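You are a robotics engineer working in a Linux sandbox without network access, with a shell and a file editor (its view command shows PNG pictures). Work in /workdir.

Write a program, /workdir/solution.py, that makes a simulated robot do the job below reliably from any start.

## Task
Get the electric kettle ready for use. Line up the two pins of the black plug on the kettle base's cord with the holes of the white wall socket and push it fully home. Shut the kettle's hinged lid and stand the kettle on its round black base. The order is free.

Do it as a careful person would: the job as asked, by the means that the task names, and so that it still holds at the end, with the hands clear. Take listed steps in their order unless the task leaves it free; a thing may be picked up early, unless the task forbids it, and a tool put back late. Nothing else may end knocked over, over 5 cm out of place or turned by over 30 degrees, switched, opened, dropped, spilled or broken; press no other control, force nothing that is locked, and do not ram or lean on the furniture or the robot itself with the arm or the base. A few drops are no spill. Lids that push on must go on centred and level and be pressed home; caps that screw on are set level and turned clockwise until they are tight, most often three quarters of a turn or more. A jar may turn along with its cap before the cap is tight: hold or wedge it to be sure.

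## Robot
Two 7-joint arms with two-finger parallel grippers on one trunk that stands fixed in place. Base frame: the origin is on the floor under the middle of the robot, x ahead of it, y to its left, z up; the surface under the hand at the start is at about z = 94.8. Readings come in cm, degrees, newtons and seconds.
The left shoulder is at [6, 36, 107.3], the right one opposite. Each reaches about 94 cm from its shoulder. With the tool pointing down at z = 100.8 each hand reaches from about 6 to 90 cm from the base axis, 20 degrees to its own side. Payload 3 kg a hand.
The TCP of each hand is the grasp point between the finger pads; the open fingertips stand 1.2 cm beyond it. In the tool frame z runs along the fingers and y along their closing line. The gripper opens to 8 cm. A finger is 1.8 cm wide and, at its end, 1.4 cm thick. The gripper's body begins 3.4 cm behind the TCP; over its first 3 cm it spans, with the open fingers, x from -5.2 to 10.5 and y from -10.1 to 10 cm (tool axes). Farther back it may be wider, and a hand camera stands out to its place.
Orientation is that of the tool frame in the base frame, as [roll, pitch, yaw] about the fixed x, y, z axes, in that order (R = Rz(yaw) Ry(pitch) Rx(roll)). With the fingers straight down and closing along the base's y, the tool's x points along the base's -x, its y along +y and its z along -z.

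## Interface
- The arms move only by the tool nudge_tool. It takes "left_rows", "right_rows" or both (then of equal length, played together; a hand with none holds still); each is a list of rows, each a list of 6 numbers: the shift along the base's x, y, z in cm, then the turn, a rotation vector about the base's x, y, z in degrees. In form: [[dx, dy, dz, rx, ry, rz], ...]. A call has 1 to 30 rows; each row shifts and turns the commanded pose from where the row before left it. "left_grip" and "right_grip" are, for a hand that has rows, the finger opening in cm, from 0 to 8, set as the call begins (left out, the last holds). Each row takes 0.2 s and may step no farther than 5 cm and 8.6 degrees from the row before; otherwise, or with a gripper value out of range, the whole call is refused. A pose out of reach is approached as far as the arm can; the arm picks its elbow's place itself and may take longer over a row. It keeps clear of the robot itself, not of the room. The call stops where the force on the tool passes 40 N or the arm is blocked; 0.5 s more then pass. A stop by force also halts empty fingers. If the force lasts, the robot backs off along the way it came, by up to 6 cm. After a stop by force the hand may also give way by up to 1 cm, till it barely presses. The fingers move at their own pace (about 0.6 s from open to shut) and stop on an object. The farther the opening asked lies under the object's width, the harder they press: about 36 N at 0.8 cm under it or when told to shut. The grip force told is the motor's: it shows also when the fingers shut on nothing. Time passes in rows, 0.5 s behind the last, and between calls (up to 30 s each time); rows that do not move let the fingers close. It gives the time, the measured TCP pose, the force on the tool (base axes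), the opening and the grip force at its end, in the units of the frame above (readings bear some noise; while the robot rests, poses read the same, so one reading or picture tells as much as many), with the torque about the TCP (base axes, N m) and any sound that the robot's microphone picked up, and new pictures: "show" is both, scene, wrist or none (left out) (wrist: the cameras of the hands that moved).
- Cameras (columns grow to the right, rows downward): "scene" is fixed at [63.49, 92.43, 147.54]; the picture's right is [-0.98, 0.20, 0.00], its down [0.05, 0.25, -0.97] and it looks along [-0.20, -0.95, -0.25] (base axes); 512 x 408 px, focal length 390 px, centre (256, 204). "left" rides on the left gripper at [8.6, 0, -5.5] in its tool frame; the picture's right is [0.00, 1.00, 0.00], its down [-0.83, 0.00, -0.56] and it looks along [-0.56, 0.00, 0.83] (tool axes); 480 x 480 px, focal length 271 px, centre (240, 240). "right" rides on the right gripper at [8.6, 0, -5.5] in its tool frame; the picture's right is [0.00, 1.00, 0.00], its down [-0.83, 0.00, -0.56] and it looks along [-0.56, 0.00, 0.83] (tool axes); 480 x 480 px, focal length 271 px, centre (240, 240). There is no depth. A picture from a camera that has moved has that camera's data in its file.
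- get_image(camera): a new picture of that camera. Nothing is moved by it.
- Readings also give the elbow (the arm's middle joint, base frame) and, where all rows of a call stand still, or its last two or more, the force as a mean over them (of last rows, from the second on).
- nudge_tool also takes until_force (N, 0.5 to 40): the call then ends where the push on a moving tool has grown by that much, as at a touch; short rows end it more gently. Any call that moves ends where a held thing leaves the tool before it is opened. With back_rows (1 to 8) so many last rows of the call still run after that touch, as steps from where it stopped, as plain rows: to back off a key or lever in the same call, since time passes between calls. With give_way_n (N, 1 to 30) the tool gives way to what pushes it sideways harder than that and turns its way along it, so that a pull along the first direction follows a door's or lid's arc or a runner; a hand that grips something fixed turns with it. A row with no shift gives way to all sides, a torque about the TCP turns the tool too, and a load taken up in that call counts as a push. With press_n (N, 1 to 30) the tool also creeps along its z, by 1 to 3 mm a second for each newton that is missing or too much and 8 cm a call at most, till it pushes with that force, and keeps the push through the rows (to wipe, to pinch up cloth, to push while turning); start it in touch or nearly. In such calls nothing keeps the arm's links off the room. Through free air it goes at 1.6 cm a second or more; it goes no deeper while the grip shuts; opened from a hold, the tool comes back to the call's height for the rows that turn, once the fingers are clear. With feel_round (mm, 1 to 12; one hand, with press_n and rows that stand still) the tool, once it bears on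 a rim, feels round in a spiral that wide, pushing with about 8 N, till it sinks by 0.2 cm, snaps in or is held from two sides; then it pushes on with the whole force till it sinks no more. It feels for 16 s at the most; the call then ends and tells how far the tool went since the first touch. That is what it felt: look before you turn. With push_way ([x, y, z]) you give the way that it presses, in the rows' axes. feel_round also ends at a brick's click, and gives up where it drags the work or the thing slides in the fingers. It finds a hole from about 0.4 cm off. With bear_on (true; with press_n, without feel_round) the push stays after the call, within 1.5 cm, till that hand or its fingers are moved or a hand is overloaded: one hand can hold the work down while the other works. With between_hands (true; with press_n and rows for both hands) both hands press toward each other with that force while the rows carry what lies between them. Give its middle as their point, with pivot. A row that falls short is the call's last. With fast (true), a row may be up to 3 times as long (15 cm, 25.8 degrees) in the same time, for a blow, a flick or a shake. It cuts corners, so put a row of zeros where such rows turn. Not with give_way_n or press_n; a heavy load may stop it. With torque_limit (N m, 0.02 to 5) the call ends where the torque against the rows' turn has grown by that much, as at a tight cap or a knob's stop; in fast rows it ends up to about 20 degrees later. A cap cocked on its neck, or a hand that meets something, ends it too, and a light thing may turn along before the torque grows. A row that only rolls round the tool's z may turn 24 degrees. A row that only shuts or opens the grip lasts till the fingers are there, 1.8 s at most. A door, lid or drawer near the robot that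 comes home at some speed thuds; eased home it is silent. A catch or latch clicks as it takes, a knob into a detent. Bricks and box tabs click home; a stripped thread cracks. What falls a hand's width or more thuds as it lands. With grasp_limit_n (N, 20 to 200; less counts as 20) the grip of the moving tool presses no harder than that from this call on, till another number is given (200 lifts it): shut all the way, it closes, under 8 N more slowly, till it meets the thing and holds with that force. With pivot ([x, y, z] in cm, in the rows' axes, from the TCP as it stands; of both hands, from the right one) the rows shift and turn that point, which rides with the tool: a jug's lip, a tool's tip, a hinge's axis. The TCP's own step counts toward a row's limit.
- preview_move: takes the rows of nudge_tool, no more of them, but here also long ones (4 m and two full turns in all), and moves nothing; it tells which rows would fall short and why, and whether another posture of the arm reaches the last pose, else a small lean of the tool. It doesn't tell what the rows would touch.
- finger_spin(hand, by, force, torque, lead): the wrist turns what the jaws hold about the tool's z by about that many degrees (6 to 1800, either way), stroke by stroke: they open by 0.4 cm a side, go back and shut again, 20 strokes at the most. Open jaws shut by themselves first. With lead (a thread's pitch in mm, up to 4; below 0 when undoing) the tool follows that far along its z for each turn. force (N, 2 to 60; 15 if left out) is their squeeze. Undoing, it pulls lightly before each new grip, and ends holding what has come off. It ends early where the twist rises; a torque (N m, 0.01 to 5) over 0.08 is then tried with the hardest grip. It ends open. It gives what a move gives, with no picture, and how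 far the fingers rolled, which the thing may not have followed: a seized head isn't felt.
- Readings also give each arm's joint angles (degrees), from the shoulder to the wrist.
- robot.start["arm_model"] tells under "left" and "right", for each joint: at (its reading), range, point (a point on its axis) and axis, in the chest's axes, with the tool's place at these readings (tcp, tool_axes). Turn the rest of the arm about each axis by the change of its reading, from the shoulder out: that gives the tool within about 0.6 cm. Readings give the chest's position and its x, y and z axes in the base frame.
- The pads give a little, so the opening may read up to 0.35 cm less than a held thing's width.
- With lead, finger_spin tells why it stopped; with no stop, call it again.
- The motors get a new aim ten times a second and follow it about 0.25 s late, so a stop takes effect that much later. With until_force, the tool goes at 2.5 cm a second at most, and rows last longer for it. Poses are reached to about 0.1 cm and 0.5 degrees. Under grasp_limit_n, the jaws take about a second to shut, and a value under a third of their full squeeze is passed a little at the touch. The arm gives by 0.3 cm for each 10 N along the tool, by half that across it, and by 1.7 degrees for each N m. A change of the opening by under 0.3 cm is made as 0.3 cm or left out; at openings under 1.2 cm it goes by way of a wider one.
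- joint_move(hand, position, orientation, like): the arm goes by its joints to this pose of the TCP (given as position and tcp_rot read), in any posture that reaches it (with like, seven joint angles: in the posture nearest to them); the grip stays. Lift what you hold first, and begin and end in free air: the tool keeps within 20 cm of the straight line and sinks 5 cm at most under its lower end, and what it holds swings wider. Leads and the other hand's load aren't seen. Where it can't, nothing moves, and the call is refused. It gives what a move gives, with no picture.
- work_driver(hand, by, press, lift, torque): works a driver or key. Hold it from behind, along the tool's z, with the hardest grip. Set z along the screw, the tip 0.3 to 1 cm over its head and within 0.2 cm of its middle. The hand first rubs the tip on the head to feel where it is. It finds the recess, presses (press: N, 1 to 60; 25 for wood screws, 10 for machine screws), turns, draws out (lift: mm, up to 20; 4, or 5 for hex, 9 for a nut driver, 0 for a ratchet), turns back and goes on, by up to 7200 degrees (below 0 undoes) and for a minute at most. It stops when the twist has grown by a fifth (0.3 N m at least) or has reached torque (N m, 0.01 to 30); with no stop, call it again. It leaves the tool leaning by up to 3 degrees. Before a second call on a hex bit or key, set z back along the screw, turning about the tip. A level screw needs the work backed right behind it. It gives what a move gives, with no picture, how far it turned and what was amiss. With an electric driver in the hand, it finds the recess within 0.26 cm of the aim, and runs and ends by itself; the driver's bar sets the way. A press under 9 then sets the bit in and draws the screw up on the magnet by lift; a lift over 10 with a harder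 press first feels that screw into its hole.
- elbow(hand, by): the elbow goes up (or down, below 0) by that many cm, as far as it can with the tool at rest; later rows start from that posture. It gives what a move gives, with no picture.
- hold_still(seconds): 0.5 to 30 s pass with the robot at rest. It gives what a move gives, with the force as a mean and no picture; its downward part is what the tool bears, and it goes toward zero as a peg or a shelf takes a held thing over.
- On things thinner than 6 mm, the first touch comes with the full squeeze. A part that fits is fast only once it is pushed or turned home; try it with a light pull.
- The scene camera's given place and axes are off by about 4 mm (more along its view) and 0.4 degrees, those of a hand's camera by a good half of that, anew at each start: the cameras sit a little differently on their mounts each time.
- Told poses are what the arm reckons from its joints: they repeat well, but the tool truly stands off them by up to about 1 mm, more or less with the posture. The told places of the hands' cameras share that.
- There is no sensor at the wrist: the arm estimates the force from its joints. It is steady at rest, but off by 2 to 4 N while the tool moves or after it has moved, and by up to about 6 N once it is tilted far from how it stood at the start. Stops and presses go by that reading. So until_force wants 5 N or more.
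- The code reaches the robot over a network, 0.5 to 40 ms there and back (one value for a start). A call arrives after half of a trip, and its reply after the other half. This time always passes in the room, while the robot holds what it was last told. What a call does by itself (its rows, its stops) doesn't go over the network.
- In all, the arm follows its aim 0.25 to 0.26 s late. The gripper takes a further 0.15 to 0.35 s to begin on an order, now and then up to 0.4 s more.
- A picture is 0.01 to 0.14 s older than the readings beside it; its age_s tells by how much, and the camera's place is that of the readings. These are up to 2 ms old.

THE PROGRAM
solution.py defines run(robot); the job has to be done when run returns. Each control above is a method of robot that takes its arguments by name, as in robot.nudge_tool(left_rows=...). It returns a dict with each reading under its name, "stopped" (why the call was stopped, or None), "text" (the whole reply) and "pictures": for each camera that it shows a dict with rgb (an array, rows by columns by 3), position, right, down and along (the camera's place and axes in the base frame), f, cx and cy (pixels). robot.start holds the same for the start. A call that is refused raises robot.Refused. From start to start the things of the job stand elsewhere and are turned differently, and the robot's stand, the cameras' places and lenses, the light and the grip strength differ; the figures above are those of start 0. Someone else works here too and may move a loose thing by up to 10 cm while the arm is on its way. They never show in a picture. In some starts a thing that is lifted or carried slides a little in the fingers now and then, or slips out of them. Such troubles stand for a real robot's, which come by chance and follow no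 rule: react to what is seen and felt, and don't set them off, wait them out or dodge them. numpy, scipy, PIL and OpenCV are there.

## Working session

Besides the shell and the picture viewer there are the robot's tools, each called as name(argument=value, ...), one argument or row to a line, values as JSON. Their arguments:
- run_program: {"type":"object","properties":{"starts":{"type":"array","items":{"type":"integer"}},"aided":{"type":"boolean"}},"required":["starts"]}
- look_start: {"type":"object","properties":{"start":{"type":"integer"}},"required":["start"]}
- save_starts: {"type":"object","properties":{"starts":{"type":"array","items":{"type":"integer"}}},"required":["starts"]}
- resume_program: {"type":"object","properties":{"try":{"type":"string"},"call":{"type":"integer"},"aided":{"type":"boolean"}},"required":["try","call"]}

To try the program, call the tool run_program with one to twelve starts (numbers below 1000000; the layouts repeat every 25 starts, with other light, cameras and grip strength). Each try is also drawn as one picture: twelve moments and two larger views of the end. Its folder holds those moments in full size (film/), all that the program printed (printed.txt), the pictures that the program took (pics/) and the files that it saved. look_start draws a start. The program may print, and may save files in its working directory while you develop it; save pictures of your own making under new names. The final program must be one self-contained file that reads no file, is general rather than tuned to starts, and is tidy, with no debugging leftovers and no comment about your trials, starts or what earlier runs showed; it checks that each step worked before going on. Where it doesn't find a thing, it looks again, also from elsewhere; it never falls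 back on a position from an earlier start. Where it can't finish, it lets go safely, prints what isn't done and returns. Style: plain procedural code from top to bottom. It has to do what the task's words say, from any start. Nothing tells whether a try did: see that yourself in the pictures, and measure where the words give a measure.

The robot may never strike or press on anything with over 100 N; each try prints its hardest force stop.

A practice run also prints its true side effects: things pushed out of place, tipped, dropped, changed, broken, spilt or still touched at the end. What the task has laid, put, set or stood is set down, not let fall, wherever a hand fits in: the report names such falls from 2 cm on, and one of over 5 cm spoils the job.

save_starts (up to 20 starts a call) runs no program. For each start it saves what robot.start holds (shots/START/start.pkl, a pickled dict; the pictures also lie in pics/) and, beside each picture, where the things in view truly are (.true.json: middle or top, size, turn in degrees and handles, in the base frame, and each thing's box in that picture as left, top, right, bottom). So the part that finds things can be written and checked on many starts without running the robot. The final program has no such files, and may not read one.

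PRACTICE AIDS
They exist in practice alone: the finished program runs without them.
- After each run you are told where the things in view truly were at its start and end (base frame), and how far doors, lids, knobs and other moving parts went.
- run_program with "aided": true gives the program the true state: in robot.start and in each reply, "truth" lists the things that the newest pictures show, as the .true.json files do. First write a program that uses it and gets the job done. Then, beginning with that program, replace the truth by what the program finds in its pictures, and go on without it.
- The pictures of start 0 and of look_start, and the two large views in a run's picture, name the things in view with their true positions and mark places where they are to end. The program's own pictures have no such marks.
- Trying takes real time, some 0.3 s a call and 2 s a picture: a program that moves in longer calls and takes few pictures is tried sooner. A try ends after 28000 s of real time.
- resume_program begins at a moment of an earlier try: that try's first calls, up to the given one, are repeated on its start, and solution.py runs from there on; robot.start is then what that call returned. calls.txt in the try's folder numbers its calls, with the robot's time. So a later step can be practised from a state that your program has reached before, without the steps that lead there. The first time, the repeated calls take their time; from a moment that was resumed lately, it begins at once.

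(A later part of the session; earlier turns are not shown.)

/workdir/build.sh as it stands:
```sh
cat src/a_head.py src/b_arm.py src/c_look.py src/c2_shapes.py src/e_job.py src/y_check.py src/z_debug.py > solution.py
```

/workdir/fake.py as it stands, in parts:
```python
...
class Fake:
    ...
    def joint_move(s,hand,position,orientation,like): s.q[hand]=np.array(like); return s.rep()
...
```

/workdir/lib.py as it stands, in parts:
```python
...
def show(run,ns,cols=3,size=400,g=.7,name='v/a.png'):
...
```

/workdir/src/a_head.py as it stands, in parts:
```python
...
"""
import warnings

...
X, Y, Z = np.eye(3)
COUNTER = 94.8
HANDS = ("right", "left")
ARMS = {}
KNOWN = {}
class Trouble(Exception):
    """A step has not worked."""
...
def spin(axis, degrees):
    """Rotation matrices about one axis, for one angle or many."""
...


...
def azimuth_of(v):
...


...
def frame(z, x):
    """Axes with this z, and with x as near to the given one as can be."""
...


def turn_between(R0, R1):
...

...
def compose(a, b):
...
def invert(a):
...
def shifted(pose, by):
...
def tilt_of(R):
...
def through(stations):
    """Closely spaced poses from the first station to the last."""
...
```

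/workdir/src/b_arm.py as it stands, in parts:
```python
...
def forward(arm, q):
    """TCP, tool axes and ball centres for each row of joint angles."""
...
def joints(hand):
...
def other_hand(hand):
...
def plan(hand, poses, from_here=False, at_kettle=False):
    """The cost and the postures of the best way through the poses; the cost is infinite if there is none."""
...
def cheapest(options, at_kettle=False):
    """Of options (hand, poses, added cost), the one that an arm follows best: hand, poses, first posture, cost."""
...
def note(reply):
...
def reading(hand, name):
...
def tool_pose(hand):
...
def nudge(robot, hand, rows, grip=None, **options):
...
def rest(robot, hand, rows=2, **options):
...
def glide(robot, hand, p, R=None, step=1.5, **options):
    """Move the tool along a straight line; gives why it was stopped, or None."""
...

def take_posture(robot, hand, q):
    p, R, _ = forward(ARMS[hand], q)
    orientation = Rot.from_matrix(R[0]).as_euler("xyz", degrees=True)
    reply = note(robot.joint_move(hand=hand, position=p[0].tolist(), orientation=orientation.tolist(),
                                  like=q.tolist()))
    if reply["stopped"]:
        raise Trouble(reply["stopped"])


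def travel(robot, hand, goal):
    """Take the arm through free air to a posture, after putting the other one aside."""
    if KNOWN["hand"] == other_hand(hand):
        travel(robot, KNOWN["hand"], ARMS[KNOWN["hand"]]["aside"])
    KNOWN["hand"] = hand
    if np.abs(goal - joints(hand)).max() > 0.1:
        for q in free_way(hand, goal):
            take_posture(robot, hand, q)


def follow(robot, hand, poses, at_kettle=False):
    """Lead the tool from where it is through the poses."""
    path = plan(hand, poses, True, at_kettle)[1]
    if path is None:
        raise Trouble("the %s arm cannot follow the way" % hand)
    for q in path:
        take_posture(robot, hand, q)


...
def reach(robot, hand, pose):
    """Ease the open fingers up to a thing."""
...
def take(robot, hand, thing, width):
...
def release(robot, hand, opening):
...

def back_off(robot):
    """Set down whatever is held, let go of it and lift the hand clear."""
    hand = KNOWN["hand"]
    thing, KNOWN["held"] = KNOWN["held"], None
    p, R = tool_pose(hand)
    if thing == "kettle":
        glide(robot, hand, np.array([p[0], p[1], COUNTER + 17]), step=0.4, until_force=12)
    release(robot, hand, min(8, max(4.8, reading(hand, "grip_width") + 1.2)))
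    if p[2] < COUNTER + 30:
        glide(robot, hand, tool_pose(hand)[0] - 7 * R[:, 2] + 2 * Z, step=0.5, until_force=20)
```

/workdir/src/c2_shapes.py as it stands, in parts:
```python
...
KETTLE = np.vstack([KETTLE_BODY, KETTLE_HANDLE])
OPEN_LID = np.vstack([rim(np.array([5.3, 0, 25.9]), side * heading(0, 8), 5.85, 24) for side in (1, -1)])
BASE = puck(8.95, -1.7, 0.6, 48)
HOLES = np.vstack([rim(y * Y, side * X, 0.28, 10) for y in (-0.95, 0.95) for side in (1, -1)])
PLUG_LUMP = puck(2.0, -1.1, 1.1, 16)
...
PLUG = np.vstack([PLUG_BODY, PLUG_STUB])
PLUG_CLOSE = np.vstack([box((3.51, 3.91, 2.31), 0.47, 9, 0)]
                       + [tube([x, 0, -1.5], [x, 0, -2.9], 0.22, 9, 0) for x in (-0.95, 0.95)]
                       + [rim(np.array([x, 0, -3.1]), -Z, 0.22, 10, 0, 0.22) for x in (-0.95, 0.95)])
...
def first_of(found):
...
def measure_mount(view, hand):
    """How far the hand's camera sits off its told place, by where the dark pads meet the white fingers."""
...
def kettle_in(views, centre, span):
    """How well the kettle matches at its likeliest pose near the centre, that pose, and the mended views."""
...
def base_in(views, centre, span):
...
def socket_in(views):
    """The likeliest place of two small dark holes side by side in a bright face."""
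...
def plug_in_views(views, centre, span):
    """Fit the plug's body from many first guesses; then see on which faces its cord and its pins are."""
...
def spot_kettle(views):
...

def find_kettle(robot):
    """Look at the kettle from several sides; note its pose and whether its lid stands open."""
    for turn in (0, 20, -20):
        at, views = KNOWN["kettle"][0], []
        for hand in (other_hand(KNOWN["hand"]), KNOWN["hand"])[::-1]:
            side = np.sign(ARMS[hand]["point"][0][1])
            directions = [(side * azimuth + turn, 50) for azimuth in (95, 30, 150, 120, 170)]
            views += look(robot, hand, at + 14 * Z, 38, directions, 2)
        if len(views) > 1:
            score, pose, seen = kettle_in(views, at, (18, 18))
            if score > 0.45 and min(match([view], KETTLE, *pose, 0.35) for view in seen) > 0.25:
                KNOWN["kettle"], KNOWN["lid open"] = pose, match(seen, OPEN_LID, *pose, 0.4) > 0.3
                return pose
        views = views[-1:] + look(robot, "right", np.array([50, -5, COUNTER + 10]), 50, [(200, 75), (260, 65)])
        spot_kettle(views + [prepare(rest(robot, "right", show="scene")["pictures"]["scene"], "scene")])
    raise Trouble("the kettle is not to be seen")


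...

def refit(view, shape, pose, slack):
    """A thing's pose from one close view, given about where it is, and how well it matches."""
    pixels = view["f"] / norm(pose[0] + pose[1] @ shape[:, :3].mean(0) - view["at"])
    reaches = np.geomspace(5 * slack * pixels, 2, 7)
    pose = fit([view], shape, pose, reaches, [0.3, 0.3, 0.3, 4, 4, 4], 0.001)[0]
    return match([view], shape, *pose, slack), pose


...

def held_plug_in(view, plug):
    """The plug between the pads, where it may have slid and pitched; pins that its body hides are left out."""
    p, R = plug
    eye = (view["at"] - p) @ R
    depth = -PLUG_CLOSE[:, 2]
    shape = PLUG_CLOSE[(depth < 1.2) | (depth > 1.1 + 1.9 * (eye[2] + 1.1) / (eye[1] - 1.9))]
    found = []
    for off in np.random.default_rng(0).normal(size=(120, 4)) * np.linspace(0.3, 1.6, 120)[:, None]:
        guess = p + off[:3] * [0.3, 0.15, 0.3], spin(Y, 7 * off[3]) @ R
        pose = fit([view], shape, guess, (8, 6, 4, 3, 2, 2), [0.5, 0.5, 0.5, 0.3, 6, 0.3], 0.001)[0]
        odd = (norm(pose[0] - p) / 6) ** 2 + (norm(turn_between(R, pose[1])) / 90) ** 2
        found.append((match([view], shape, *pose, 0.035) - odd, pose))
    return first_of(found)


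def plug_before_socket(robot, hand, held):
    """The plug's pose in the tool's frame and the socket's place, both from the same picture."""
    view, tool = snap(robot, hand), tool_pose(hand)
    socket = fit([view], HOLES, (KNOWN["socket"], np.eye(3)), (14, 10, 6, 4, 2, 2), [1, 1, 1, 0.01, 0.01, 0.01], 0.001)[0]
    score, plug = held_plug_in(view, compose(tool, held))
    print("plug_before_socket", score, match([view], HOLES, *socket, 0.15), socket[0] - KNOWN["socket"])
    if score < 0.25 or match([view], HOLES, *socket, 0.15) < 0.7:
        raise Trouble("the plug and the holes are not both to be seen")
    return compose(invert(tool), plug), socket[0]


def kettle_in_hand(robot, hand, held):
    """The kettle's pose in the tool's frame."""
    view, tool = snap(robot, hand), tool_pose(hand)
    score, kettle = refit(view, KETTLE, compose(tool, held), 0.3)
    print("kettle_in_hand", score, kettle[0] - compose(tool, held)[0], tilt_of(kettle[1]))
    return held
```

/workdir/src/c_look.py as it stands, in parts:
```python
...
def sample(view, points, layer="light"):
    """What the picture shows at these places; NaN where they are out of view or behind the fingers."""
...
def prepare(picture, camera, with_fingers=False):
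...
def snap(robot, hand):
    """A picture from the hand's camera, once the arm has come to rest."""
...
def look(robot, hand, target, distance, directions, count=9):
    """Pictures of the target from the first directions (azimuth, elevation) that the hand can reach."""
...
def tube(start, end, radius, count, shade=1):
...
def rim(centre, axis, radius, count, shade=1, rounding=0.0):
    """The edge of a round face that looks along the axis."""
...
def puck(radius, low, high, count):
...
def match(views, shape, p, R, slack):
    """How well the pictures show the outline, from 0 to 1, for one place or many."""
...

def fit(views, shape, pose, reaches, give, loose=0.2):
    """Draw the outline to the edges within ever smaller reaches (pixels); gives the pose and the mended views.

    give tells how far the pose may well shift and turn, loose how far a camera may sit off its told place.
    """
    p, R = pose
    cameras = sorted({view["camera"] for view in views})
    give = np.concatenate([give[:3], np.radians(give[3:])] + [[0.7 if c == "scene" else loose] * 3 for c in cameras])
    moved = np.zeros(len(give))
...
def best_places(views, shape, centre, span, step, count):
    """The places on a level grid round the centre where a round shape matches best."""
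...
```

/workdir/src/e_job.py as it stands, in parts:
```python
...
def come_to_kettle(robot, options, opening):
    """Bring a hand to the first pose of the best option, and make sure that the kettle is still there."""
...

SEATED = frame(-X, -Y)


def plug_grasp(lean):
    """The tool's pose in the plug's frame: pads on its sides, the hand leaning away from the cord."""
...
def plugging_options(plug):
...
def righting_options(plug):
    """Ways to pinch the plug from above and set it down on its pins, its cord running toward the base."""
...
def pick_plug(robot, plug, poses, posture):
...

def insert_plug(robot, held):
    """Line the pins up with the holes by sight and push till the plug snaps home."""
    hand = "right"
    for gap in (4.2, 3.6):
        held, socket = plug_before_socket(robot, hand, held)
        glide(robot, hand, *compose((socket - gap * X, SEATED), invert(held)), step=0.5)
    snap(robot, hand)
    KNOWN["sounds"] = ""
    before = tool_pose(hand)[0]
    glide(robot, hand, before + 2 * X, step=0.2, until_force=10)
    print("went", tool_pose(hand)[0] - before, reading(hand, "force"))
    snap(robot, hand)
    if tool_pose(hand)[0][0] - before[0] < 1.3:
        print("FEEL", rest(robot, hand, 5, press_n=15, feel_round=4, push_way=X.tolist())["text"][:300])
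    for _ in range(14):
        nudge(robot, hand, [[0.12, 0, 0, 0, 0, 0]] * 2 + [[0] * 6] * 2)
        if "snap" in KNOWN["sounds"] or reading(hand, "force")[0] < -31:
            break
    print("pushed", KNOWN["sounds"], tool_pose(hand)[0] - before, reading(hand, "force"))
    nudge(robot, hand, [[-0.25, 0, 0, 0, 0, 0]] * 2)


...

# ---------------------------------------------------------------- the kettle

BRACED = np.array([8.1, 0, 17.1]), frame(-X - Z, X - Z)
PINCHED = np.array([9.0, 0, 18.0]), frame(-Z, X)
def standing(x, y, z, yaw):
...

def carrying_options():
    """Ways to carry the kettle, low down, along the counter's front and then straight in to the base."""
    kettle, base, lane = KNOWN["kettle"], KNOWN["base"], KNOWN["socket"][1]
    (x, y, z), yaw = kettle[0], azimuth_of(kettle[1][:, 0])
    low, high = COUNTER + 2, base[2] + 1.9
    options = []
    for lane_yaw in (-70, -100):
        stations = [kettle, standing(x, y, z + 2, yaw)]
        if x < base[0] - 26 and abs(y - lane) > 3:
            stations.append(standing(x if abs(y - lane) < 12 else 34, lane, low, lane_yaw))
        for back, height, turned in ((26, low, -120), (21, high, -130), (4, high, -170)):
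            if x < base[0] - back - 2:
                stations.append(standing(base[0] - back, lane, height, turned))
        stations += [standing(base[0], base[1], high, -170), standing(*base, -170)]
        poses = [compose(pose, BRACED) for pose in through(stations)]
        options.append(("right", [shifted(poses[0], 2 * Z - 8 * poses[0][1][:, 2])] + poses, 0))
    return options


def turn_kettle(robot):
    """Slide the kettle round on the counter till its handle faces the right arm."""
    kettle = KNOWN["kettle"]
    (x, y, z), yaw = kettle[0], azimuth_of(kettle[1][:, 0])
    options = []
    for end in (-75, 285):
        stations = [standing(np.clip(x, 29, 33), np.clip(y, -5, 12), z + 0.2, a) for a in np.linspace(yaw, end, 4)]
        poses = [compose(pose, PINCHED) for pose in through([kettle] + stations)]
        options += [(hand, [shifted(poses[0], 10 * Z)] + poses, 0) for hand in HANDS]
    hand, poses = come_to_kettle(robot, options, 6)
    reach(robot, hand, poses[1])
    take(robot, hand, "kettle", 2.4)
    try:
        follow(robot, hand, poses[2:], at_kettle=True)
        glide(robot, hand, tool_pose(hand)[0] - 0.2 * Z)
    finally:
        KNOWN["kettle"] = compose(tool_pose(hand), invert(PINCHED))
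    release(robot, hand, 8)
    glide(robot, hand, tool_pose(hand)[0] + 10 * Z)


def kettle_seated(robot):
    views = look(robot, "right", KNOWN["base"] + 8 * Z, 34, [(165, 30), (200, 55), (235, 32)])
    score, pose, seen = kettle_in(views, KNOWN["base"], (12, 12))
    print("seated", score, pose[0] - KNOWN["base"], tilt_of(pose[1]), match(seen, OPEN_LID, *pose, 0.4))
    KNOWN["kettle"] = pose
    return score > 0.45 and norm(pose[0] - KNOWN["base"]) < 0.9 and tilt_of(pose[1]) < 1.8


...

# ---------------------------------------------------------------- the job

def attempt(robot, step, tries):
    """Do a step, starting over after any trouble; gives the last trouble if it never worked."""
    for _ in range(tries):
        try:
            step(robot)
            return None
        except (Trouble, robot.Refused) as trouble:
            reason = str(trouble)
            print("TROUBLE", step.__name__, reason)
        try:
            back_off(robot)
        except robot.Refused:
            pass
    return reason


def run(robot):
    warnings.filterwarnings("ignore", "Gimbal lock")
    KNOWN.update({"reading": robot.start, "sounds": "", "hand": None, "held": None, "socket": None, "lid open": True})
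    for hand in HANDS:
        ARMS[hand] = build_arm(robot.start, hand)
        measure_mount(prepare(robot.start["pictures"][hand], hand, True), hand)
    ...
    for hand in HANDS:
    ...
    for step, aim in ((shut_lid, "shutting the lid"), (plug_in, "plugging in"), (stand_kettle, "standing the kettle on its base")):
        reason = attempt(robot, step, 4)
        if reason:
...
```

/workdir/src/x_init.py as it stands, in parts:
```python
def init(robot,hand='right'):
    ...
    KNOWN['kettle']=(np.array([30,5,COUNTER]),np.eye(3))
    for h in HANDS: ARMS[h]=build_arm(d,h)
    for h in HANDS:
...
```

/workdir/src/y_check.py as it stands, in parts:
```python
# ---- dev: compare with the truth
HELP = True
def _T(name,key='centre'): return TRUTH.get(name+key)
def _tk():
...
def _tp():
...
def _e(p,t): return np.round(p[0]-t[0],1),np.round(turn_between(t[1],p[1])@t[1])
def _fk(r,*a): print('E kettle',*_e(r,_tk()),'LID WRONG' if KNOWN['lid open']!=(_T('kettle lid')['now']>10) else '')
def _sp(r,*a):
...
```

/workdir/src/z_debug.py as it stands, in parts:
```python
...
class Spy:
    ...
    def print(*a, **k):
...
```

```bash
cd /workdir && cp -r src old/src2 && python - <<'E'
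def sub(s,a,b):
    assert s.count(a)==1,(s.count(a),a); return s.replace(a,b)
def cut(s,a,b,new):
    i=s.index(a); j=s.index(b,i) if b else len(s); return s[:i]+new+s[j:]
s=open('src/b_arm.py').read()
s=cut(s,'def take_posture','def travel','''def take_posture(robot, hand, q, splits=2):
    """Move by the joints; a move that is refused is tried in halves."""
    p, R, _ = forward(ARMS[hand], q)
    orientation = Rot.from_matrix(R[0]).as_euler("xyz", degrees=True)
    try:
        note(robot.joint_move(hand=hand, position=p[0].tolist(), orientation=orientation.tolist(), like=q.tolist()))
    except robot.Refused:
        if not splits:
            raise
        for part in ((joints(hand) + q) / 2, q):
            take_posture(robot, hand, part, splits - 1)
    if KNOWN["reading"]["stopped"]:
        raise Trouble(KNOWN["reading"]["stopped"])


''')
s=cut(s,'def back_off',None,'''def set_down(robot, hand):
    """Lower the held thing till something bears it."""
    height, force = {"kettle": (14, 12), "plug": (1.5, 7)}[KNOWN["held"]]
    glide(robot, hand, np.append(tool_pose(hand)[0][:2], COUNTER + height), step=0.2, until_force=force)


def back_off(robot):
    """Set down whatever is held, let go of it and lift the hand clear."""
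    hand = KNOWN["hand"]
    if KNOWN["held"]:
        with contextlib.suppress(Trouble):
            set_down(robot, hand)
    release(robot, hand, min(8, max(4.8, reading(hand, "grip_width") + 1.2)))
    p, R = tool_pose(hand)
    if p[2] < COUNTER + 30:
        glide(robot, hand, p - 7 * R[:, 2] + 2 * Z, step=0.5, until_force=20)


''')
open('src/b_arm.py','w').write(s)
s=open('src/a_head.py').read()
s=sub(s,'import warnings','import contextlib\nimport warnings')
open('src/a_head.py','w').write(s)
s=open('src/c_look.py').read()
s=sub(s,'loose=0.2','loose=0.1')
open('src/c_look.py','w').write(s)

s=open('src/c2_shapes.py').read()
s=sub(s,'OPEN_LID = ','''KETTLE_CLOSE = np.vstack([tube([12.29, 0, 14.5], [12.71, 0, 7.5], 1.06, 14), rim(1.5 * Z, -Z, 7.69, 60, -1),
                          tube(2 * Z, 17 * Z, np.linspace(7.67, 6.19, 14), 14, 0)])
OPEN_LID = ''')
s=sub(s,'BASE = puck(8.95, -1.7, 0.6, 48)','BASE = np.vstack([puck(8.92, -1.7, 0.5, 48)] + [rim(-0.1 * Z, side * Z, 7.9, 36, 0) for side in (1, -1)])')
s=cut(s,'def find_kettle','def refit','''def note_kettle(pose, views):
    """Keep the kettle's pose, squared up with the counter if it stands there, and whether its lid is open."""
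    p, R = pose
    if abs(p[2] - COUNTER) < 0.6 and tilt_of(R) < 2:
        p, R = np.append((p + 12 * R[:, 2])[:2], COUNTER), spin(Z, azimuth_of(R[:, 0]))
    KNOWN["kettle"], KNOWN["lid open"] = (p, R), match(views, OPEN_LID, *pose, 0.4) > 0.3


def find_kettle(robot):
    """Look at the kettle from several sides."""
    for turn in (0, 20, -20):
        at, views = KNOWN["kettle"][0], []
        hands = (KNOWN["hand"], other_hand(KNOWN["hand"])) if at[0] < 55 else ("right",)
        for hand in hands:
            side = np.sign(ARMS[hand]["point"][0][1])
            directions = [(side * azimuth + turn, 50) for azimuth in (95, 30, 150, 120, 180, 215)]
            views += look(robot, hand, at + 14 * Z, 38, directions, 4 // len(hands))
        if len(views) > 1:
            score, pose, seen = kettle_in(views, at, (18, 18))
            if score > 0.45 and min(match([view], KETTLE, *pose, 0.35) for view in seen) > 0.25:
                return note_kettle(pose, seen)
        views = views[-1:] + look(robot, "right", np.array([50, -5, COUNTER + 10]), 50, [(200, 75), (260, 65)])
        spot_kettle(views + [prepare(rest(robot, "right", show="scene")["pictures"]["scene"], "scene")])
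    raise Trouble("the kettle is not to be seen")


def survey(robot):
    """Search the back of the counter for the socket and the base."""
    for y in (-16, -34, 2):
        middle = np.array([82, y, COUNTER + 3])
        views = look(robot, "right", middle, 40, [(160, 42), (185, 55), (215, 42), (190, 82)])
        if len(views) > 1:
            (holes, socket), (disc, base) = socket_in(views), base_in(views, middle, (22, 32))
            if holes > 0.5 and disc > 0.42:
                KNOWN["socket"], KNOWN["base"] = socket, base
                return
    raise Trouble("the socket and the base are not to be seen")


def find_base(robot):
    for distance in (27, 38, 45):
        views = look(robot, "right", KNOWN["base"], distance, [(165, 45), (225, 50), (195, 75), (140, 55)], 3)
        if len(views) > 1:
            score, base = base_in(views, KNOWN["base"], (distance - 14, distance - 14))
            if score > 0.42:
                KNOWN["base"] = base
                return
    raise Trouble("the base is not to be seen")


def spot_plug(views, tried):
    """Places of black lumps within the cord's reach of the base, the likeliest first."""
    places = best_places(views, PLUG_LUMP, np.append(KNOWN["base"][:2], COUNTER + 2.7), (32, 32), 0.6, 80)
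    core = places[:, None] + 0.9 * np.vstack([np.eye(3), -np.eye(3)])
    shade = np.array([sample(view, core).mean(1) / np.nanpercentile(view["light"], 5) for view in views])
    black = (np.sum(shade < 2.2, 0) > 1) & (np.sum(shade > 2.2, 0) < len(views) / 5)
    away = norm(places - KNOWN["base"], axis=1)
    return [p for p in places[black & (away > 9) & (away < 32)] if all(norm(p - place) > 4 for place in tried)]


def find_plug(robot):
    """Look closely at one likely place after another."""
    middle = np.array([KNOWN["socket"][0] - 20, KNOWN["socket"][1], COUNTER + 2])
    views = look(robot, "right", middle, 36, [(130, 55), (185, 50), (240, 55), (190, 85)])
    tried, found = [], [(0, None)]
    while views and len(tried) < 5 and first_of(found)[0] < 0.55 - 0.02 * len(tried):
        places = spot_plug(views, tried)
        if not places:
            break
        close = look(robot, "right", places[0], 19, [(190, 88), (130, 50), (185, 42), (245, 50), (160, 65), (215, 65)], 4)
        if len(close) > 1:
            found.append(plug_in_views(close, places[0], (5, 5)))
        tried.append(places[0])
        views += close
    if first_of(found)[0] < 0.45:
        raise Trouble("the plug is not to be seen")
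    return first_of(found)[1]


def plug_gap(robot):
    """How far the plug stands out of the socket; infinite if it is not in it."""
    home = KNOWN["socket"] - 1.25 * X
    views = look(robot, "right", home, 20, [(180, 35), (215, 25), (150, 25), (200, 45), (165, 45), (195, 20)], 3)
    if len(views) < 2:
        raise Trouble("the socket is not to be seen")
    pose, seen = fit(views, PLUG, (home - 0.4 * X, SEATED), (14, 10, 6, 4, 3, 2), [1, 0.3, 0.3, 3, 3, 3])
    print("plug_gap", match(seen, PLUG, *pose, 0.15), home - pose[0], turn_between(SEATED, pose[1]))
    if match(seen, PLUG, *pose, 0.15) < 0.5 or norm((pose[0] - home)[1:]) > 0.8:
        return np.inf
    return home[0] - pose[0][0]


''')
s=cut(s,'def held_plug_in',None,'''def held_plug_in(view, plug):
    """The plug between the pads, where it may have slid and pitched; pins that its body hides are left out."""
    p, R = plug
    depth, found = -PLUG_CLOSE[:, 2], []
    for off in np.random.default_rng(0).normal(size=(300, 4)) * np.linspace(0.2, 2.4, 300)[:, None]:
        guess = p + off[:3] * [0.25, 0.06, 0.25], spin(Y, 9 * off[3]) @ R
        eye = (view["at"] - guess[0]) @ guess[1]
        shape = PLUG_CLOSE[(depth < 1.2) | (depth > 1.1 + 1.9 * (eye[2] + 1.1) / max(0.1, eye[1] - 1.9))]
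        pose = fit([view], shape, guess, (8, 6, 4, 3, 2, 2), [0.5, 0.2, 0.5, 0.3, 6, 0.3], 0.001)[0]
        odd = (norm(pose[0] - p) / 6) ** 2 + (norm(turn_between(R, pose[1])) / 120) ** 2
        found.append((match([view], shape, *pose, 0.035) - odd, pose))
    return first_of(found)


def plug_before_socket(robot, hand, held, socket):
    """The plug's pose in the tool's frame, and the socket's place from the same picture if its holes show."""
    view, tool = snap(robot, hand), tool_pose(hand)
    holes = fit([view], HOLES, (socket, np.eye(3)), (14, 10, 6, 4, 2, 2), [0.3, 1, 1, 0.01, 0.01, 0.01], 0.001)[0]
    score, plug = held_plug_in(view, compose(tool, held))
    print("plug_before_socket", score, match([view], HOLES, *holes, 0.15), holes[0] - KNOWN["socket"])
    if score < 0.25:
        raise Trouble("the plug is not to be made out between the fingers")
    return compose(invert(tool), plug), holes[0] if match([view], HOLES, *holes, 0.15) > 0.75 else socket


def kettle_grasp(robot, hand, grasp):
    """The tool's pose in the frame of the held kettle, which may have slid and swung between the pads."""
    view, (p, R) = snap(robot, hand), tool_pose(hand)
    shape, found = KETTLE_CLOSE - np.pad(grasp[0], (0, 11)), []
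    for roll in (0, -10, 10, -20, 20):
        for pitch in (0, -5, -12):
            guess = p, R @ grasp[1].T @ spin(X, roll) @ spin(Y, pitch)
            pose = fit([view], shape, guess, (30, 20, 14, 10, 7, 5, 3, 3), [0.1 - pitch / 30] * 3 + [5] * 3, 0.001)[0]
            found.append((match([view], shape, *pose, 0.1) - 0.1 * norm(pose[0] - p), pose))
    score, pose = first_of(found)
    kettle = shifted(pose, -pose[1] @ grasp[0])
    print("kettle_grasp", score, (p - kettle[0]) @ kettle[1], tilt_of(kettle[1]))
    if score < 0.35:
        raise Trouble("the kettle hangs askew")
    return compose(invert(kettle), (p, R))


''')
s=sub(s,'PLUG_CLOSE = ','SEATED = frame(-X, -Y)\nPLUG_CLOSE = ')
open('src/c2_shapes.py','w').write(s)

s=open('src/e_job.py').read()
s=sub(s,'SEATED = frame(-X, -Y)\n\n\n','')
s=cut(s,'def insert_plug','# ---------------------------------------------------------------- the kettle','''def push_home(robot, hand):
    """Push toward the wall in small steps, till the plug snaps in or the push is firm."""
    idle = min(3, max(-3, reading(hand, "force")[0]))
    for _ in range(20):
        if "snap" in KNOWN["sounds"] or idle - reading(hand, "force")[0] > 30:
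            break
        nudge(robot, hand, [[0.12, 0, 0, 0, 0, 0]] * 2 + [[0] * 6] * 2)
    print("pushed", KNOWN["sounds"], reading(hand, "force"))
    nudge(robot, hand, [[-0.25, 0, 0, 0, 0, 0]] * 2)


def insert_plug(robot, held):
    """Line the pins up with the holes by sight and push them in; gives whether they went in."""
    hand, socket = "right", KNOWN["socket"]
    for gap in (4.4, 3.6):
        held, socket = plug_before_socket(robot, hand, held, socket)
        poses = [compose((socket - out * X, SEATED), invert(held)) for out in (gap, 1.2)]
        if plan(hand, poses, from_here=True)[1] is None:
            return False
        follow(robot, hand, poses[:1])
        glide(robot, hand, *poses[0], step=0.5)
    glide(robot, hand, poses[0][0] + 1.5 * X, step=0.15, until_force=12)
    print("went", tool_pose(hand)[0] - poses[0][0], reading(hand, "force"))
    if tool_pose(hand)[0][0] - poses[0][0][0] < 1.2:
        print("FEEL", rest(robot, hand, 5, press_n=15, feel_round=4, push_way=X.tolist())["text"][:300])
    if tool_pose(hand)[0][0] - poses[0][0][0] < 1.0:
        return False
    push_home(robot, hand)
    return True


def press_plug(robot):
    """Press on the back of the plug in the socket with the shut fingertips."""
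    hand = "right"
    options = [(hand, [(KNOWN["socket"] - out * X, SEATED @ plug_grasp(lean)[1]) for out in (10, 6, 3)], lean)
               for lean in (8, 12, 16, 22)]
    _, poses, posture, _ = cheapest(options)
    if poses is None:
        raise Trouble("the socket is out of reach")
    travel(robot, hand, posture)
    rest(robot, hand, 1, grip=0)
    glide(robot, hand, *poses[1], step=0.5, until_force=10)
    push_home(robot, hand)
    glide(robot, hand, *poses[0])
    rest(robot, hand, 1, grip=8)


def fetch_plug(robot):
    """Take the plug from the counter to the socket; if it does not go in, put it back."""
    hand = "right"
    plug = find_plug(robot)
    _, poses, posture, _ = cheapest(plugging_options(plug))
    if poses is None:
        _, poses, posture, _ = cheapest(righting_options(plug))
        if poses is None:
            raise Trouble("the plug is out of reach")
        pick_plug(robot, plug, poses, posture)
        follow(robot, hand, poses[2:-1])
        raise Trouble("the plug had to be set down anew")
    pick_plug(robot, plug, poses, posture)
    follow(robot, hand, poses[2:-1])
    try:
        inserted = insert_plug(robot, compose(invert(poses[1]), plug))
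    except Trouble:
        if not KNOWN["held"]:
            raise
        inserted = False
    if not inserted:
        glide(robot, hand, tool_pose(hand)[0] - 2 * X, step=0.5)
        follow(robot, hand, poses[-3:1:-1])
        raise Trouble("the pins did not go into the holes")
    release(robot, hand, 8)
    glide(robot, hand, tool_pose(hand)[0] - 6 * X + Z)


def plug_in(robot):
    rest(robot, "right", 1, grip=8)
    KNOWN["sounds"] = ""
    if KNOWN["socket"] is None:
        survey(robot)
        fetch_plug(robot)
    elif plug_gap(robot) > 2:
        fetch_plug(robot)
    if "snap" not in KNOWN["sounds"] and plug_gap(robot) < 2:
        press_plug(robot)
    if plug_gap(robot) > (0.8 if "snap" in KNOWN["sounds"] else 0.4):
        raise Trouble("the plug is not home")


''')
s=sub(s,'BRACED = np.array([8.1, 0, 17.1])','BRACED = np.array([8.05, 0, 17.05])')
s=cut(s,'def carrying_options','def turn_kettle','''def carrying_options():
    """Ways to carry the kettle, low down, along the counter's front and then straight in to the base."""
    kettle, base, lane = KNOWN["kettle"], KNOWN["base"], KNOWN["socket"][1]
    (x, y, z), yaw = kettle[0], azimuth_of(kettle[1][:, 0])
    low, high = COUNTER + 2.4, base[2] + 2.3
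    options = []
    for lane_yaw in (-70, -100):
        stations = [kettle, standing(x, y, z + 2.4, yaw)]
        if x < base[0] - 26 and abs(y - lane) > 3:
            stations.append(standing(x if abs(y - lane) < 12 else 34, lane, low, lane_yaw))
        for back, height, turned in ((26, low, -120), (21, high, -130), (4, high, -170)):
            if x < base[0] - back - 2:
                stations.append(standing(base[0] - back, lane, height, turned))
            elif height == high:
                stations[1] = standing(x, y, max(high, z + 2), yaw)
        stations += [standing(base[0], base[1], high, -170), standing(*base, -170)]
        options.append(braced_option(stations))
    return options


def clearing_options():
    """Ways to take the kettle from the base back to the open counter."""
    kettle, base = KNOWN["kettle"], KNOWN["base"]
    lifted = standing(*kettle[0][:2], max(base[2], kettle[0][2]) + 2.3, azimuth_of(kettle[1][:, 0]))
    places = [standing(base[0] - 25, KNOWN["socket"][1], lifted[0][2], yaw) for yaw in (-130, -160, -100, 170)]
    return [braced_option([kettle, lifted, place, shifted(place, -3 * Z)]) for place in places]


''')
s=sub(s,'def carrying_options','''def braced_option(stations):
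    poses = [compose(pose, BRACED) for pose in through(stations)]
    return "right", [shifted(poses[0], 2 * Z - 8 * poses[0][1][:, 2])] + poses, 0


def carrying_options''')
s=cut(s,'def kettle_seated','# ---------------------------------------------------------------- the job','''def carry_kettle(robot, options):
    """Carry the kettle by its handle, keeping it upright by sight, and set it down."""
    hand, poses = come_to_kettle(robot, options, 6)
    reach(robot, hand, poses[1])
    take(robot, hand, "kettle", 2.4)
    way, grasp = [compose(pose, invert(BRACED)) for pose in poses[2:-1]], BRACED
    try:
        glide(robot, hand, *poses[2], step=0.5)
        for done in range(0, len(way), 3):
            grasp = kettle_grasp(robot, hand, grasp)
            follow(robot, hand, [compose(pose, grasp) for pose in way[done:]], at_kettle=True, count=3)
        grasp = kettle_grasp(robot, hand, grasp)
        glide(robot, hand, *compose(shifted(way[-1], -0.8 * Z), grasp), step=0.5)
        set_down(robot, hand)
    finally:
        KNOWN["kettle"] = compose(tool_pose(hand), invert(grasp))
    release(robot, hand, 8)
    p, R = tool_pose(hand)
    glide(robot, hand, p - 9 * R[:, 2])


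def kettle_seated(robot):
    views = look(robot, "right", KNOWN["base"] + 8 * Z, 34, [(165, 30), (200, 55), (235, 32), (150, 50), (215, 40)], 3)
    if len(views) < 2:
        raise Trouble("the kettle is not to be seen")
    score, pose, seen = kettle_in(views, KNOWN["base"], (12, 12))
    print("seated", score, pose[0] - KNOWN["base"], tilt_of(pose[1]), match(seen, OPEN_LID, *pose, 0.4))
    if score > 0.4:
        note_kettle(pose, seen)
    return score > 0.4 and norm(pose[0] - KNOWN["base"]) < 0.9 and tilt_of(pose[1]) < 1.8


def stand_kettle(robot):
    if norm(KNOWN["kettle"][0] - KNOWN["base"]) < 21:
        if kettle_seated(robot):
            return
        find_kettle(robot)
        carry_kettle(robot, clearing_options())
    find_base(robot)
    find_kettle(robot)
    if cheapest(carrying_options(), at_kettle=True)[0] is None:
        turn_kettle(robot)
        find_kettle(robot)
    carry_kettle(robot, carrying_options())
    if not kettle_seated(robot):
        raise Trouble("the kettle does not sit on its base")


''')
s=sub(s,'''        try:
            back_off(robot)
        except robot.Refused:
            pass
''','''        with contextlib.suppress(robot.Refused):
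            back_off(robot)
''')
s=sub(s,'attempt(robot, step, 4)','attempt(robot, step, 5)')
open('src/e_job.py','w').write(s)
s=open('src/b_arm.py').read()
s=sub(s,'''def follow(robot, hand, poses, at_kettle=False):
    """Lead the tool from where it is through the poses."""''','''def follow(robot, hand, poses, at_kettle=False, count=None):
    """Lead the tool from where it is through the poses, or through the first count of them."""''')
s=sub(s,'    for q in path:\n','    for q in path[:count]:\n')
open('src/b_arm.py','w').write(s)
s=open('src/y_check.py').read()
s=sub(s,"def _fk(r,*a): print('E kettle',*_e(r,_tk())","def _fk(r,*a): print('E kettle',*_e(KNOWN['kettle'],_tk())")
s=cut(s,'def _sp','def _pl','''def _sp(r,*a): print('E spot',[round(norm(p-_tp()[0])) for p in r[:4]])
''')
s=sub(s,'HELP = True','HELP = False')
open('src/y_check.py','w').write(s)
E
sh build.sh; sed -i 's/^    for h in HANDS: ARMS\[h\]=build_arm(d,h)$/    for h in HANDS: ARMS[h]=build_arm(d,h)/' src/x_init.py; cat >> src/x_init.py <<'E'
    for h in HANDS:
        if reading(h,'grip_width')>7.5: measure_mount(prepare(rest(robot,h,show='wrist')['pictures'][h],h,True),h)
E
time python t6.py
```

```text
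0 lid left 9 | left 6 | plug 9 80 | left 37 | carry 61
1 lid left 8 | left 9 | plug 11 77 | left 28 | carry 45
2 lid left 7 | left 5 | plug 22 209 | left 35 | carry 43
3 lid right 9 | right 7 | plug 11 80 | carry 49
4 lid right 9 | right 7 | plug 11 104 | carry 49
5 lid right 8 | right 9 | plug 2 354 | carry 77
6 lid left 9 | left 8 | plug 11 76 | left 26 | carry 48
7 lid left 8 | right 9 | plug 11 81 | carry 168
8 lid left 7 | left 5 | plug 9 83 | left 36 | carry 51
9 lid left 8 | left 7 | plug 11 83 | left 33 | carry 43
10 lid left 9 | right 6 | plug 11 66 | right 23 | carry 47
11 lid right 11 | right 9 | plug 11 123 | carry 86
12 lid left 14 | left 13 | plug 11 66 | carry 63
13 lid left 13 | right 10 | plug 11 77 | carry 52
14 lid right 9 | right 8 | plug 10 104 | carry 51
15 lid left 8 | left 7 | plug 11 67 | left 33 | carry 43
16 lid left 11 | left 10 | plug 9 83 | carry 80
17 lid right 13 | right 5 | plug 11 65 | right 30 | carry 48
18 lid right 8 | left 9 | plug 11 63 | carry 57
19 lid left 7 | left 6 | plug 22 200 | left 33 | carry 42
20 lid left 8 | left 9 | plug 16 126 | left 28 | carry 49
22 lid right 9 | right 6 | plug 2 102 | right 14 | carry 47
23 lid left 13 | right 11 | plug 11 62 | carry 71
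24 lid left 8 | left 6 | plug 11 89 | left 37 | carry 40
real	1m7.410s
user	1m3.521s
sys	0m1.151s
```

```bash
cd /workdir && sed -i '/^        follow(robot, hand, poses\[:1\])$/d' src/e_job.py && sh build.sh
```

```text
(no output)
```

run_program(
  starts=[0,5,6,24],
  aided=true,
)

```text
start 0: the program ran to its end; ended at 400 s after 249 calls; force stops 0; side effects: none; picture: runs/014_start0/film.png
truly, at the start (base frame, cm): kettle plug middle [77.6, -12.7, 96.9], turned -76.0 degrees; wall socket middle [95.2, -16.5, 103.6], turned -90.0 degrees; kettle lid middle [27.4, 22.7, 120.4], turned to 82.0 degrees (shut 0.0, open 82.0); kettle middle [28.8, 21.0, 104.6], turned 129.0 degrees; kettle base top [78.8, -33.0, 98.3], turned 56.0 degrees; light switch rocker middle [93.4, -42.0, 134.3], turned to 7.0 degrees (shut -7.0, open 7.0); dish cloth middle [58.2, -22.2, 94.9], its own corners [[47.8, -11.3, 95.1], [47.2, -32.0, 94.9], [68.1, -32.7, 94.9], [68.6, -12.0, 94.9]], 100% lying open; kettle base middle [78.8, -33.0, 97.8], turned 56.0 degrees; kettle base cord middle [73.5, -17.7, 97.7]; kitchen scale middle [80.0, -30.0, 95.7], turned -90.0 degrees
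truly, at the end (base frame, cm): kettle plug middle [93.8, -16.5, 103.6], turned -90.0 degrees; wall socket middle [95.2, -16.5, 103.6], turned -90.0 degrees; kettle lid middle [81.1, -34.6, 118.1], turned to -0.0 degrees (shut 0.0, open 82.0); kettle middle [78.3, -35.0, 108.0], turned -170.0 degrees; light switch rocker middle [93.4, -42.0, 134.3], turned to 7.0 degrees (shut -7.0, open 7.0); kitchen scale tare button middle [71.4, -35.5, 96.7], slid to -0.0 (shut 0.0, open 0.2); kettle base middle [81.4, -34.6, 97.7], turned 6.0 degrees; kettle switch middle [74.4, -25.9, 100.4], turned to 0.0 degrees (shut 0.0, open 14.0); kitchen scale middle [80.0, -30.0, 95.7], turned -90.0 degrees; dish cloth middle [58.2, -22.2, 94.9], its own corners [[47.8, -11.3, 95.1], [47.2, -32.0, 94.9], [68.1, -32.7, 94.9], [68.6, -12.0, 94.9]], 100% lying open; kettle base cord middle [90.3, -20.4, 97.4]; teacup middle [102.0, -22.0, 113.1], turned -40.0 degrees; noodle bowl middle [56.5, 55.0, 98.7], turned -90.0 degrees
truly, parts that move: kettle lid turns from 0 (shut) to 82 (open) degrees: 82 at the start, -0 to 82 on the way, -0 at the end; light switch rocker turns from -7 (shut) to 7 (open) degrees: 7 at the start, 7 to 7 on the way, 7 at the end; kettle switch turns from 0 (shut) to 14 (open) degrees: 0 at the start, 0 to 0 on the way, 0 at the end; soap pump slides from 0 (shut) to 14 (open) mm: -0 at the start, -0 to -0 on the way, -0 at the end; kitchen scale tare button slides from 0 (shut) to 2 (open) mm: -0 at the start, -0 to -0 on the way, -0 at the end

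start 5: the program ran to its end; ended at 287 s after 164 calls; force stops 0; side effects: none; picture: runs/014_start5/film.png
truly, at the start (base frame, cm): kettle plug middle [77.4, -16.7, 96.9], turned 13.0 degrees; wall socket middle [95.2, -16.5, 103.6], turned -90.0 degrees; kettle lid middle [50.0, -5.7, 114.7], turned to -0.0 degrees (shut 0.0, open 82.0); kettle middle [47.7, -7.2, 104.6], turned -149.0 degrees; kettle base top [85.9, -2.6, 96.5], turned -169.0 degrees; kettle switch middle [40.7, -0.2, 97.0], turned to 0.0 degrees (shut 0.0, open 14.0); breaded croquette middle [58.9, 9.1, 96.2]; steel pan middle [58.6, 14.7, 96.8], turned -94.0 degrees; breaded croquette middle [60.6, 14.7, 96.2]
truly, at the end (base frame, cm): kettle plug middle [93.8, -16.5, 103.6], turned -90.0 degrees; wall socket middle [95.2, -16.5, 103.6], turned -90.0 degrees; kettle lid middle [84.7, -3.5, 116.3], turned to -0.0 degrees (shut 0.0, open 82.0); kettle middle [81.9, -3.9, 106.2], turned -170.0 degrees; kitchen scale middle [80.0, -30.0, 95.7], turned -90.0 degrees; kitchen scale tare button middle [71.4, -35.5, 96.7], slid to -0.0 (shut 0.0, open 0.2); dish cloth middle [59.2, -20.2, 94.9], its own corners [[51.5, -7.3, 95.1], [46.1, -26.9, 94.9], [66.1, -32.7, 94.9], [71.7, -12.8, 94.9]], 100% lying open; kettle base cord middle [86.4, -15.6, 97.0]; kettle base middle [84.5, -3.4, 95.9], turned -152.0 degrees; teacup middle [102.0, -22.0, 113.1], turned -40.0 degrees; kettle switch middle [77.9, 5.2, 98.6], turned to 0.0 degrees (shut 0.0, open 14.0); teacup middle [102.0, -9.5, 113.1], turned -50.0 degrees; light switch rocker middle [93.4, -42.0, 134.3], turned to 7.0 degrees (shut -7.0, open 7.0); breaded croquette middle [58.9, 9.1, 96.2]; teacup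 middle [102.0, 3.0, 113.1], turned -60.0 degrees; tumbler middle [113.0, -15.0, 114.6], turned -90.0 degrees
truly, parts that move: kettle lid turns from 0 (shut) to 82 (open) degrees: -0 at the start, -0 to -0 on the way, -0 at the end; kettle switch turns from 0 (shut) to 14 (open) degrees: 0 at the start, 0 to 0 on the way, 0 at the end; kitchen scale tare button slides from 0 (shut) to 2 (open) mm: -0 at the start, -0 to -0 on the way, -0 at the end; light switch rocker turns from -7 (shut) to 7 (open) degrees: 7 at the start, 7 to 7 on the way, 7 at the end

start 6: the program ran to its end; ended at 337 s after 211 calls; force stops 0; side effects: none; picture: runs/014_start6/film.png
truly, at the start (base frame, cm): kettle plug middle [76.6, -21.6, 96.9], turned 90.0 degrees; wall socket middle [95.2, -21.5, 103.6], turned -90.0 degrees; kettle lid middle [29.7, 5.2, 120.4], turned to 81.8 degrees (shut 0.0, open 82.0); kettle middle [28.8, 3.3, 104.6], turned 65.0 degrees; kettle base top [78.0, -5.2, 96.5], turned -90.0 degrees; kettle switch middle [38.6, 1.3, 97.0], turned to 0.0 degrees (shut 0.0, open 14.0)
truly, at the end (base frame, cm): kettle plug middle [93.7, -21.5, 103.6], turned -91.0 degrees; wall socket middle [95.2, -21.5, 103.6], turned -90.0 degrees; kettle lid middle [79.5, -5.2, 116.3], turned to -0.0 degrees (shut 0.0, open 82.0); kettle middle [76.7, -5.6, 106.2], turned -171.0 degrees; dish cloth middle [58.2, -27.2, 94.9], its own corners [[47.8, -16.3, 95.1], [47.2, -37.0, 94.9], [68.1, -37.7, 94.9], [68.6, -17.0, 94.9]], 100% lying open; kitchen scale tare button middle [71.4, -40.5, 96.7], slid to -0.0 (shut 0.0, open 0.2); kitchen scale middle [80.0, -35.0, 95.7], turned -90.0 degrees; breaded croquette middle [56.5,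 -3.0, 96.2]; kettle base middle [79.5, -5.2, 95.9], turned -76.0 degrees; kettle switch middle [72.8, 3.5, 98.6], turned to 0.0 degrees (shut 0.0, open 14.0); breaded croquette middle [57.4, 2.4, 96.2]; kettle base cord middle [91.4, -15.9, 97.5]; steel pan middle [56.5, 5.0, 96.8], turned -90.0 degrees; breaded croquette middle [56.6, 7.7, 96.2]; teacup middle [102.0, -27.0, 113.1], turned -40.0 degrees; teacup middle [102.0, -14.5, 113.1], turned -50.0 degrees
truly, parts that move: kettle lid turns from 0 (shut) to 82 (open) degrees: 81.8 at the start, -0 to 81.8 on the way, -0 at the end; kettle switch turns from 0 (shut) to 14 (open) degrees: 0 at the start, 0 to 0 on the way, 0 at the end; soap pump slides from 0 (shut) to 14 (open) mm: -0 at the start, -0 to -0 on the way, -0 at the end; kitchen scale tare button slides from 0 (shut) to 2 (open) mm: -0 at the start, -0 to -0 on the way, -0 at the end; light switch rocker turns from -7 (shut) to 7 (open) degrees: 7 at the start, 7 to 7 on the way, 7 at the end

start 24: the program ran to its end; ended at 676 s after 387 calls; force stops 0; side effects: none; picture: runs/014_start24/film.png
truly, at the start (base frame, cm): kettle plug middle [68.3, -0.6, 96.9], turned -19.0 degrees; wall socket middle [95.2, -21.5, 103.6], turned -90.0 degrees; kettle lid middle [31.0, -2.4, 120.4], turned to 81.8 degrees (shut 0.0, open 82.0); kettle middle [32.1, -4.3, 104.6], turned 119.0 degrees; kettle base top [83.7, -4.8, 96.5], turned 94.0 degrees; kettle switch middle [39.4, 2.5, 97.0], turned to 0.0 degrees (shut 0.0, open 14.0); dish cloth middle [58.2, -27.2, 94.9], its own corners [[47.8, -16.4, 95.1], [47.2, -37.0, 94.9], [68.1, -37.7, 94.9], [68.6, -17.0, 94.9]], 100% lying open; breaded croquette middle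 [55.7, 13.0, 96.2]; breaded croquette middle [56.6, 7.6, 96.2]; steel pan middle [56.5, 5.0, 96.8], turned -90.0 degrees; breaded croquette middle [57.4, 2.4, 96.2]
truly, at the end (base frame, cm): kettle plug middle [65.8, -1.0, 96.9], turned -42.0 degrees; wall socket middle [95.2, -21.5, 103.6], turned -90.0 degrees; kettle lid middle [78.3, -1.8, 116.3], turned to -0.0 degrees (shut 0.0, open 82.0); kettle middle [75.5, -2.3, 106.2], turned -170.0 degrees; dish cloth middle [58.2, -27.2, 94.9], its own corners [[47.8, -16.4, 95.1], [47.2, -37.0, 94.9], [68.1, -37.7, 94.9], [68.6, -17.0, 94.9]], 100% lying open; kettle base cord middle [65.8, -2.8, 96.6]; kitchen scale middle [80.0, -35.0, 95.7], turned -90.0 degrees; breaded croquette middle [54.3, -2.4, 96.2]; kettle base middle [78.3, -2.1, 95.9], turned 114.0 degrees; breaded croquette middle [55.6, 2.9, 96.2]; kettle switch middle [71.5, 6.8, 98.6], turned to 0.0 degrees (shut 0.0, open 14.0); teacup middle [102.0, -27.0, 113.1], turned -40.0 degrees; steel pan middle [54.7, 5.6, 96.8], turned -93.0 degrees; teacup middle [102.0, -14.5, 113.1], turned -50.0 degrees; breaded croquette middle [55.0, 8.2, 96.2]; teacup middle [102.0, -2.0, 113.1], turned -60.0 degrees
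truly, parts that move: kettle lid turns from 0 (shut) to 82 (open) degrees: 81.8 at the start, -0 to 81.8 on the way, -0 at the end; kettle switch turns from 0 (shut) to 14 (open) degrees: 0 at the start, 0 to 0 on the way, 0 at the end; soap pump slides from 0 (shut) to 14 (open) mm: -0 at the start, -0 to -0 on the way, -0 at the end; light switch rocker turns from -7 (shut) to 7 (open) degrees: 7 at the start, 7 to 7 on the way, 7 at the end; kitchen scale tare button slides from 0 (shut) to 2 (open) mm: -0 at the start, -0 to -0 on the way, -0 at the end
```

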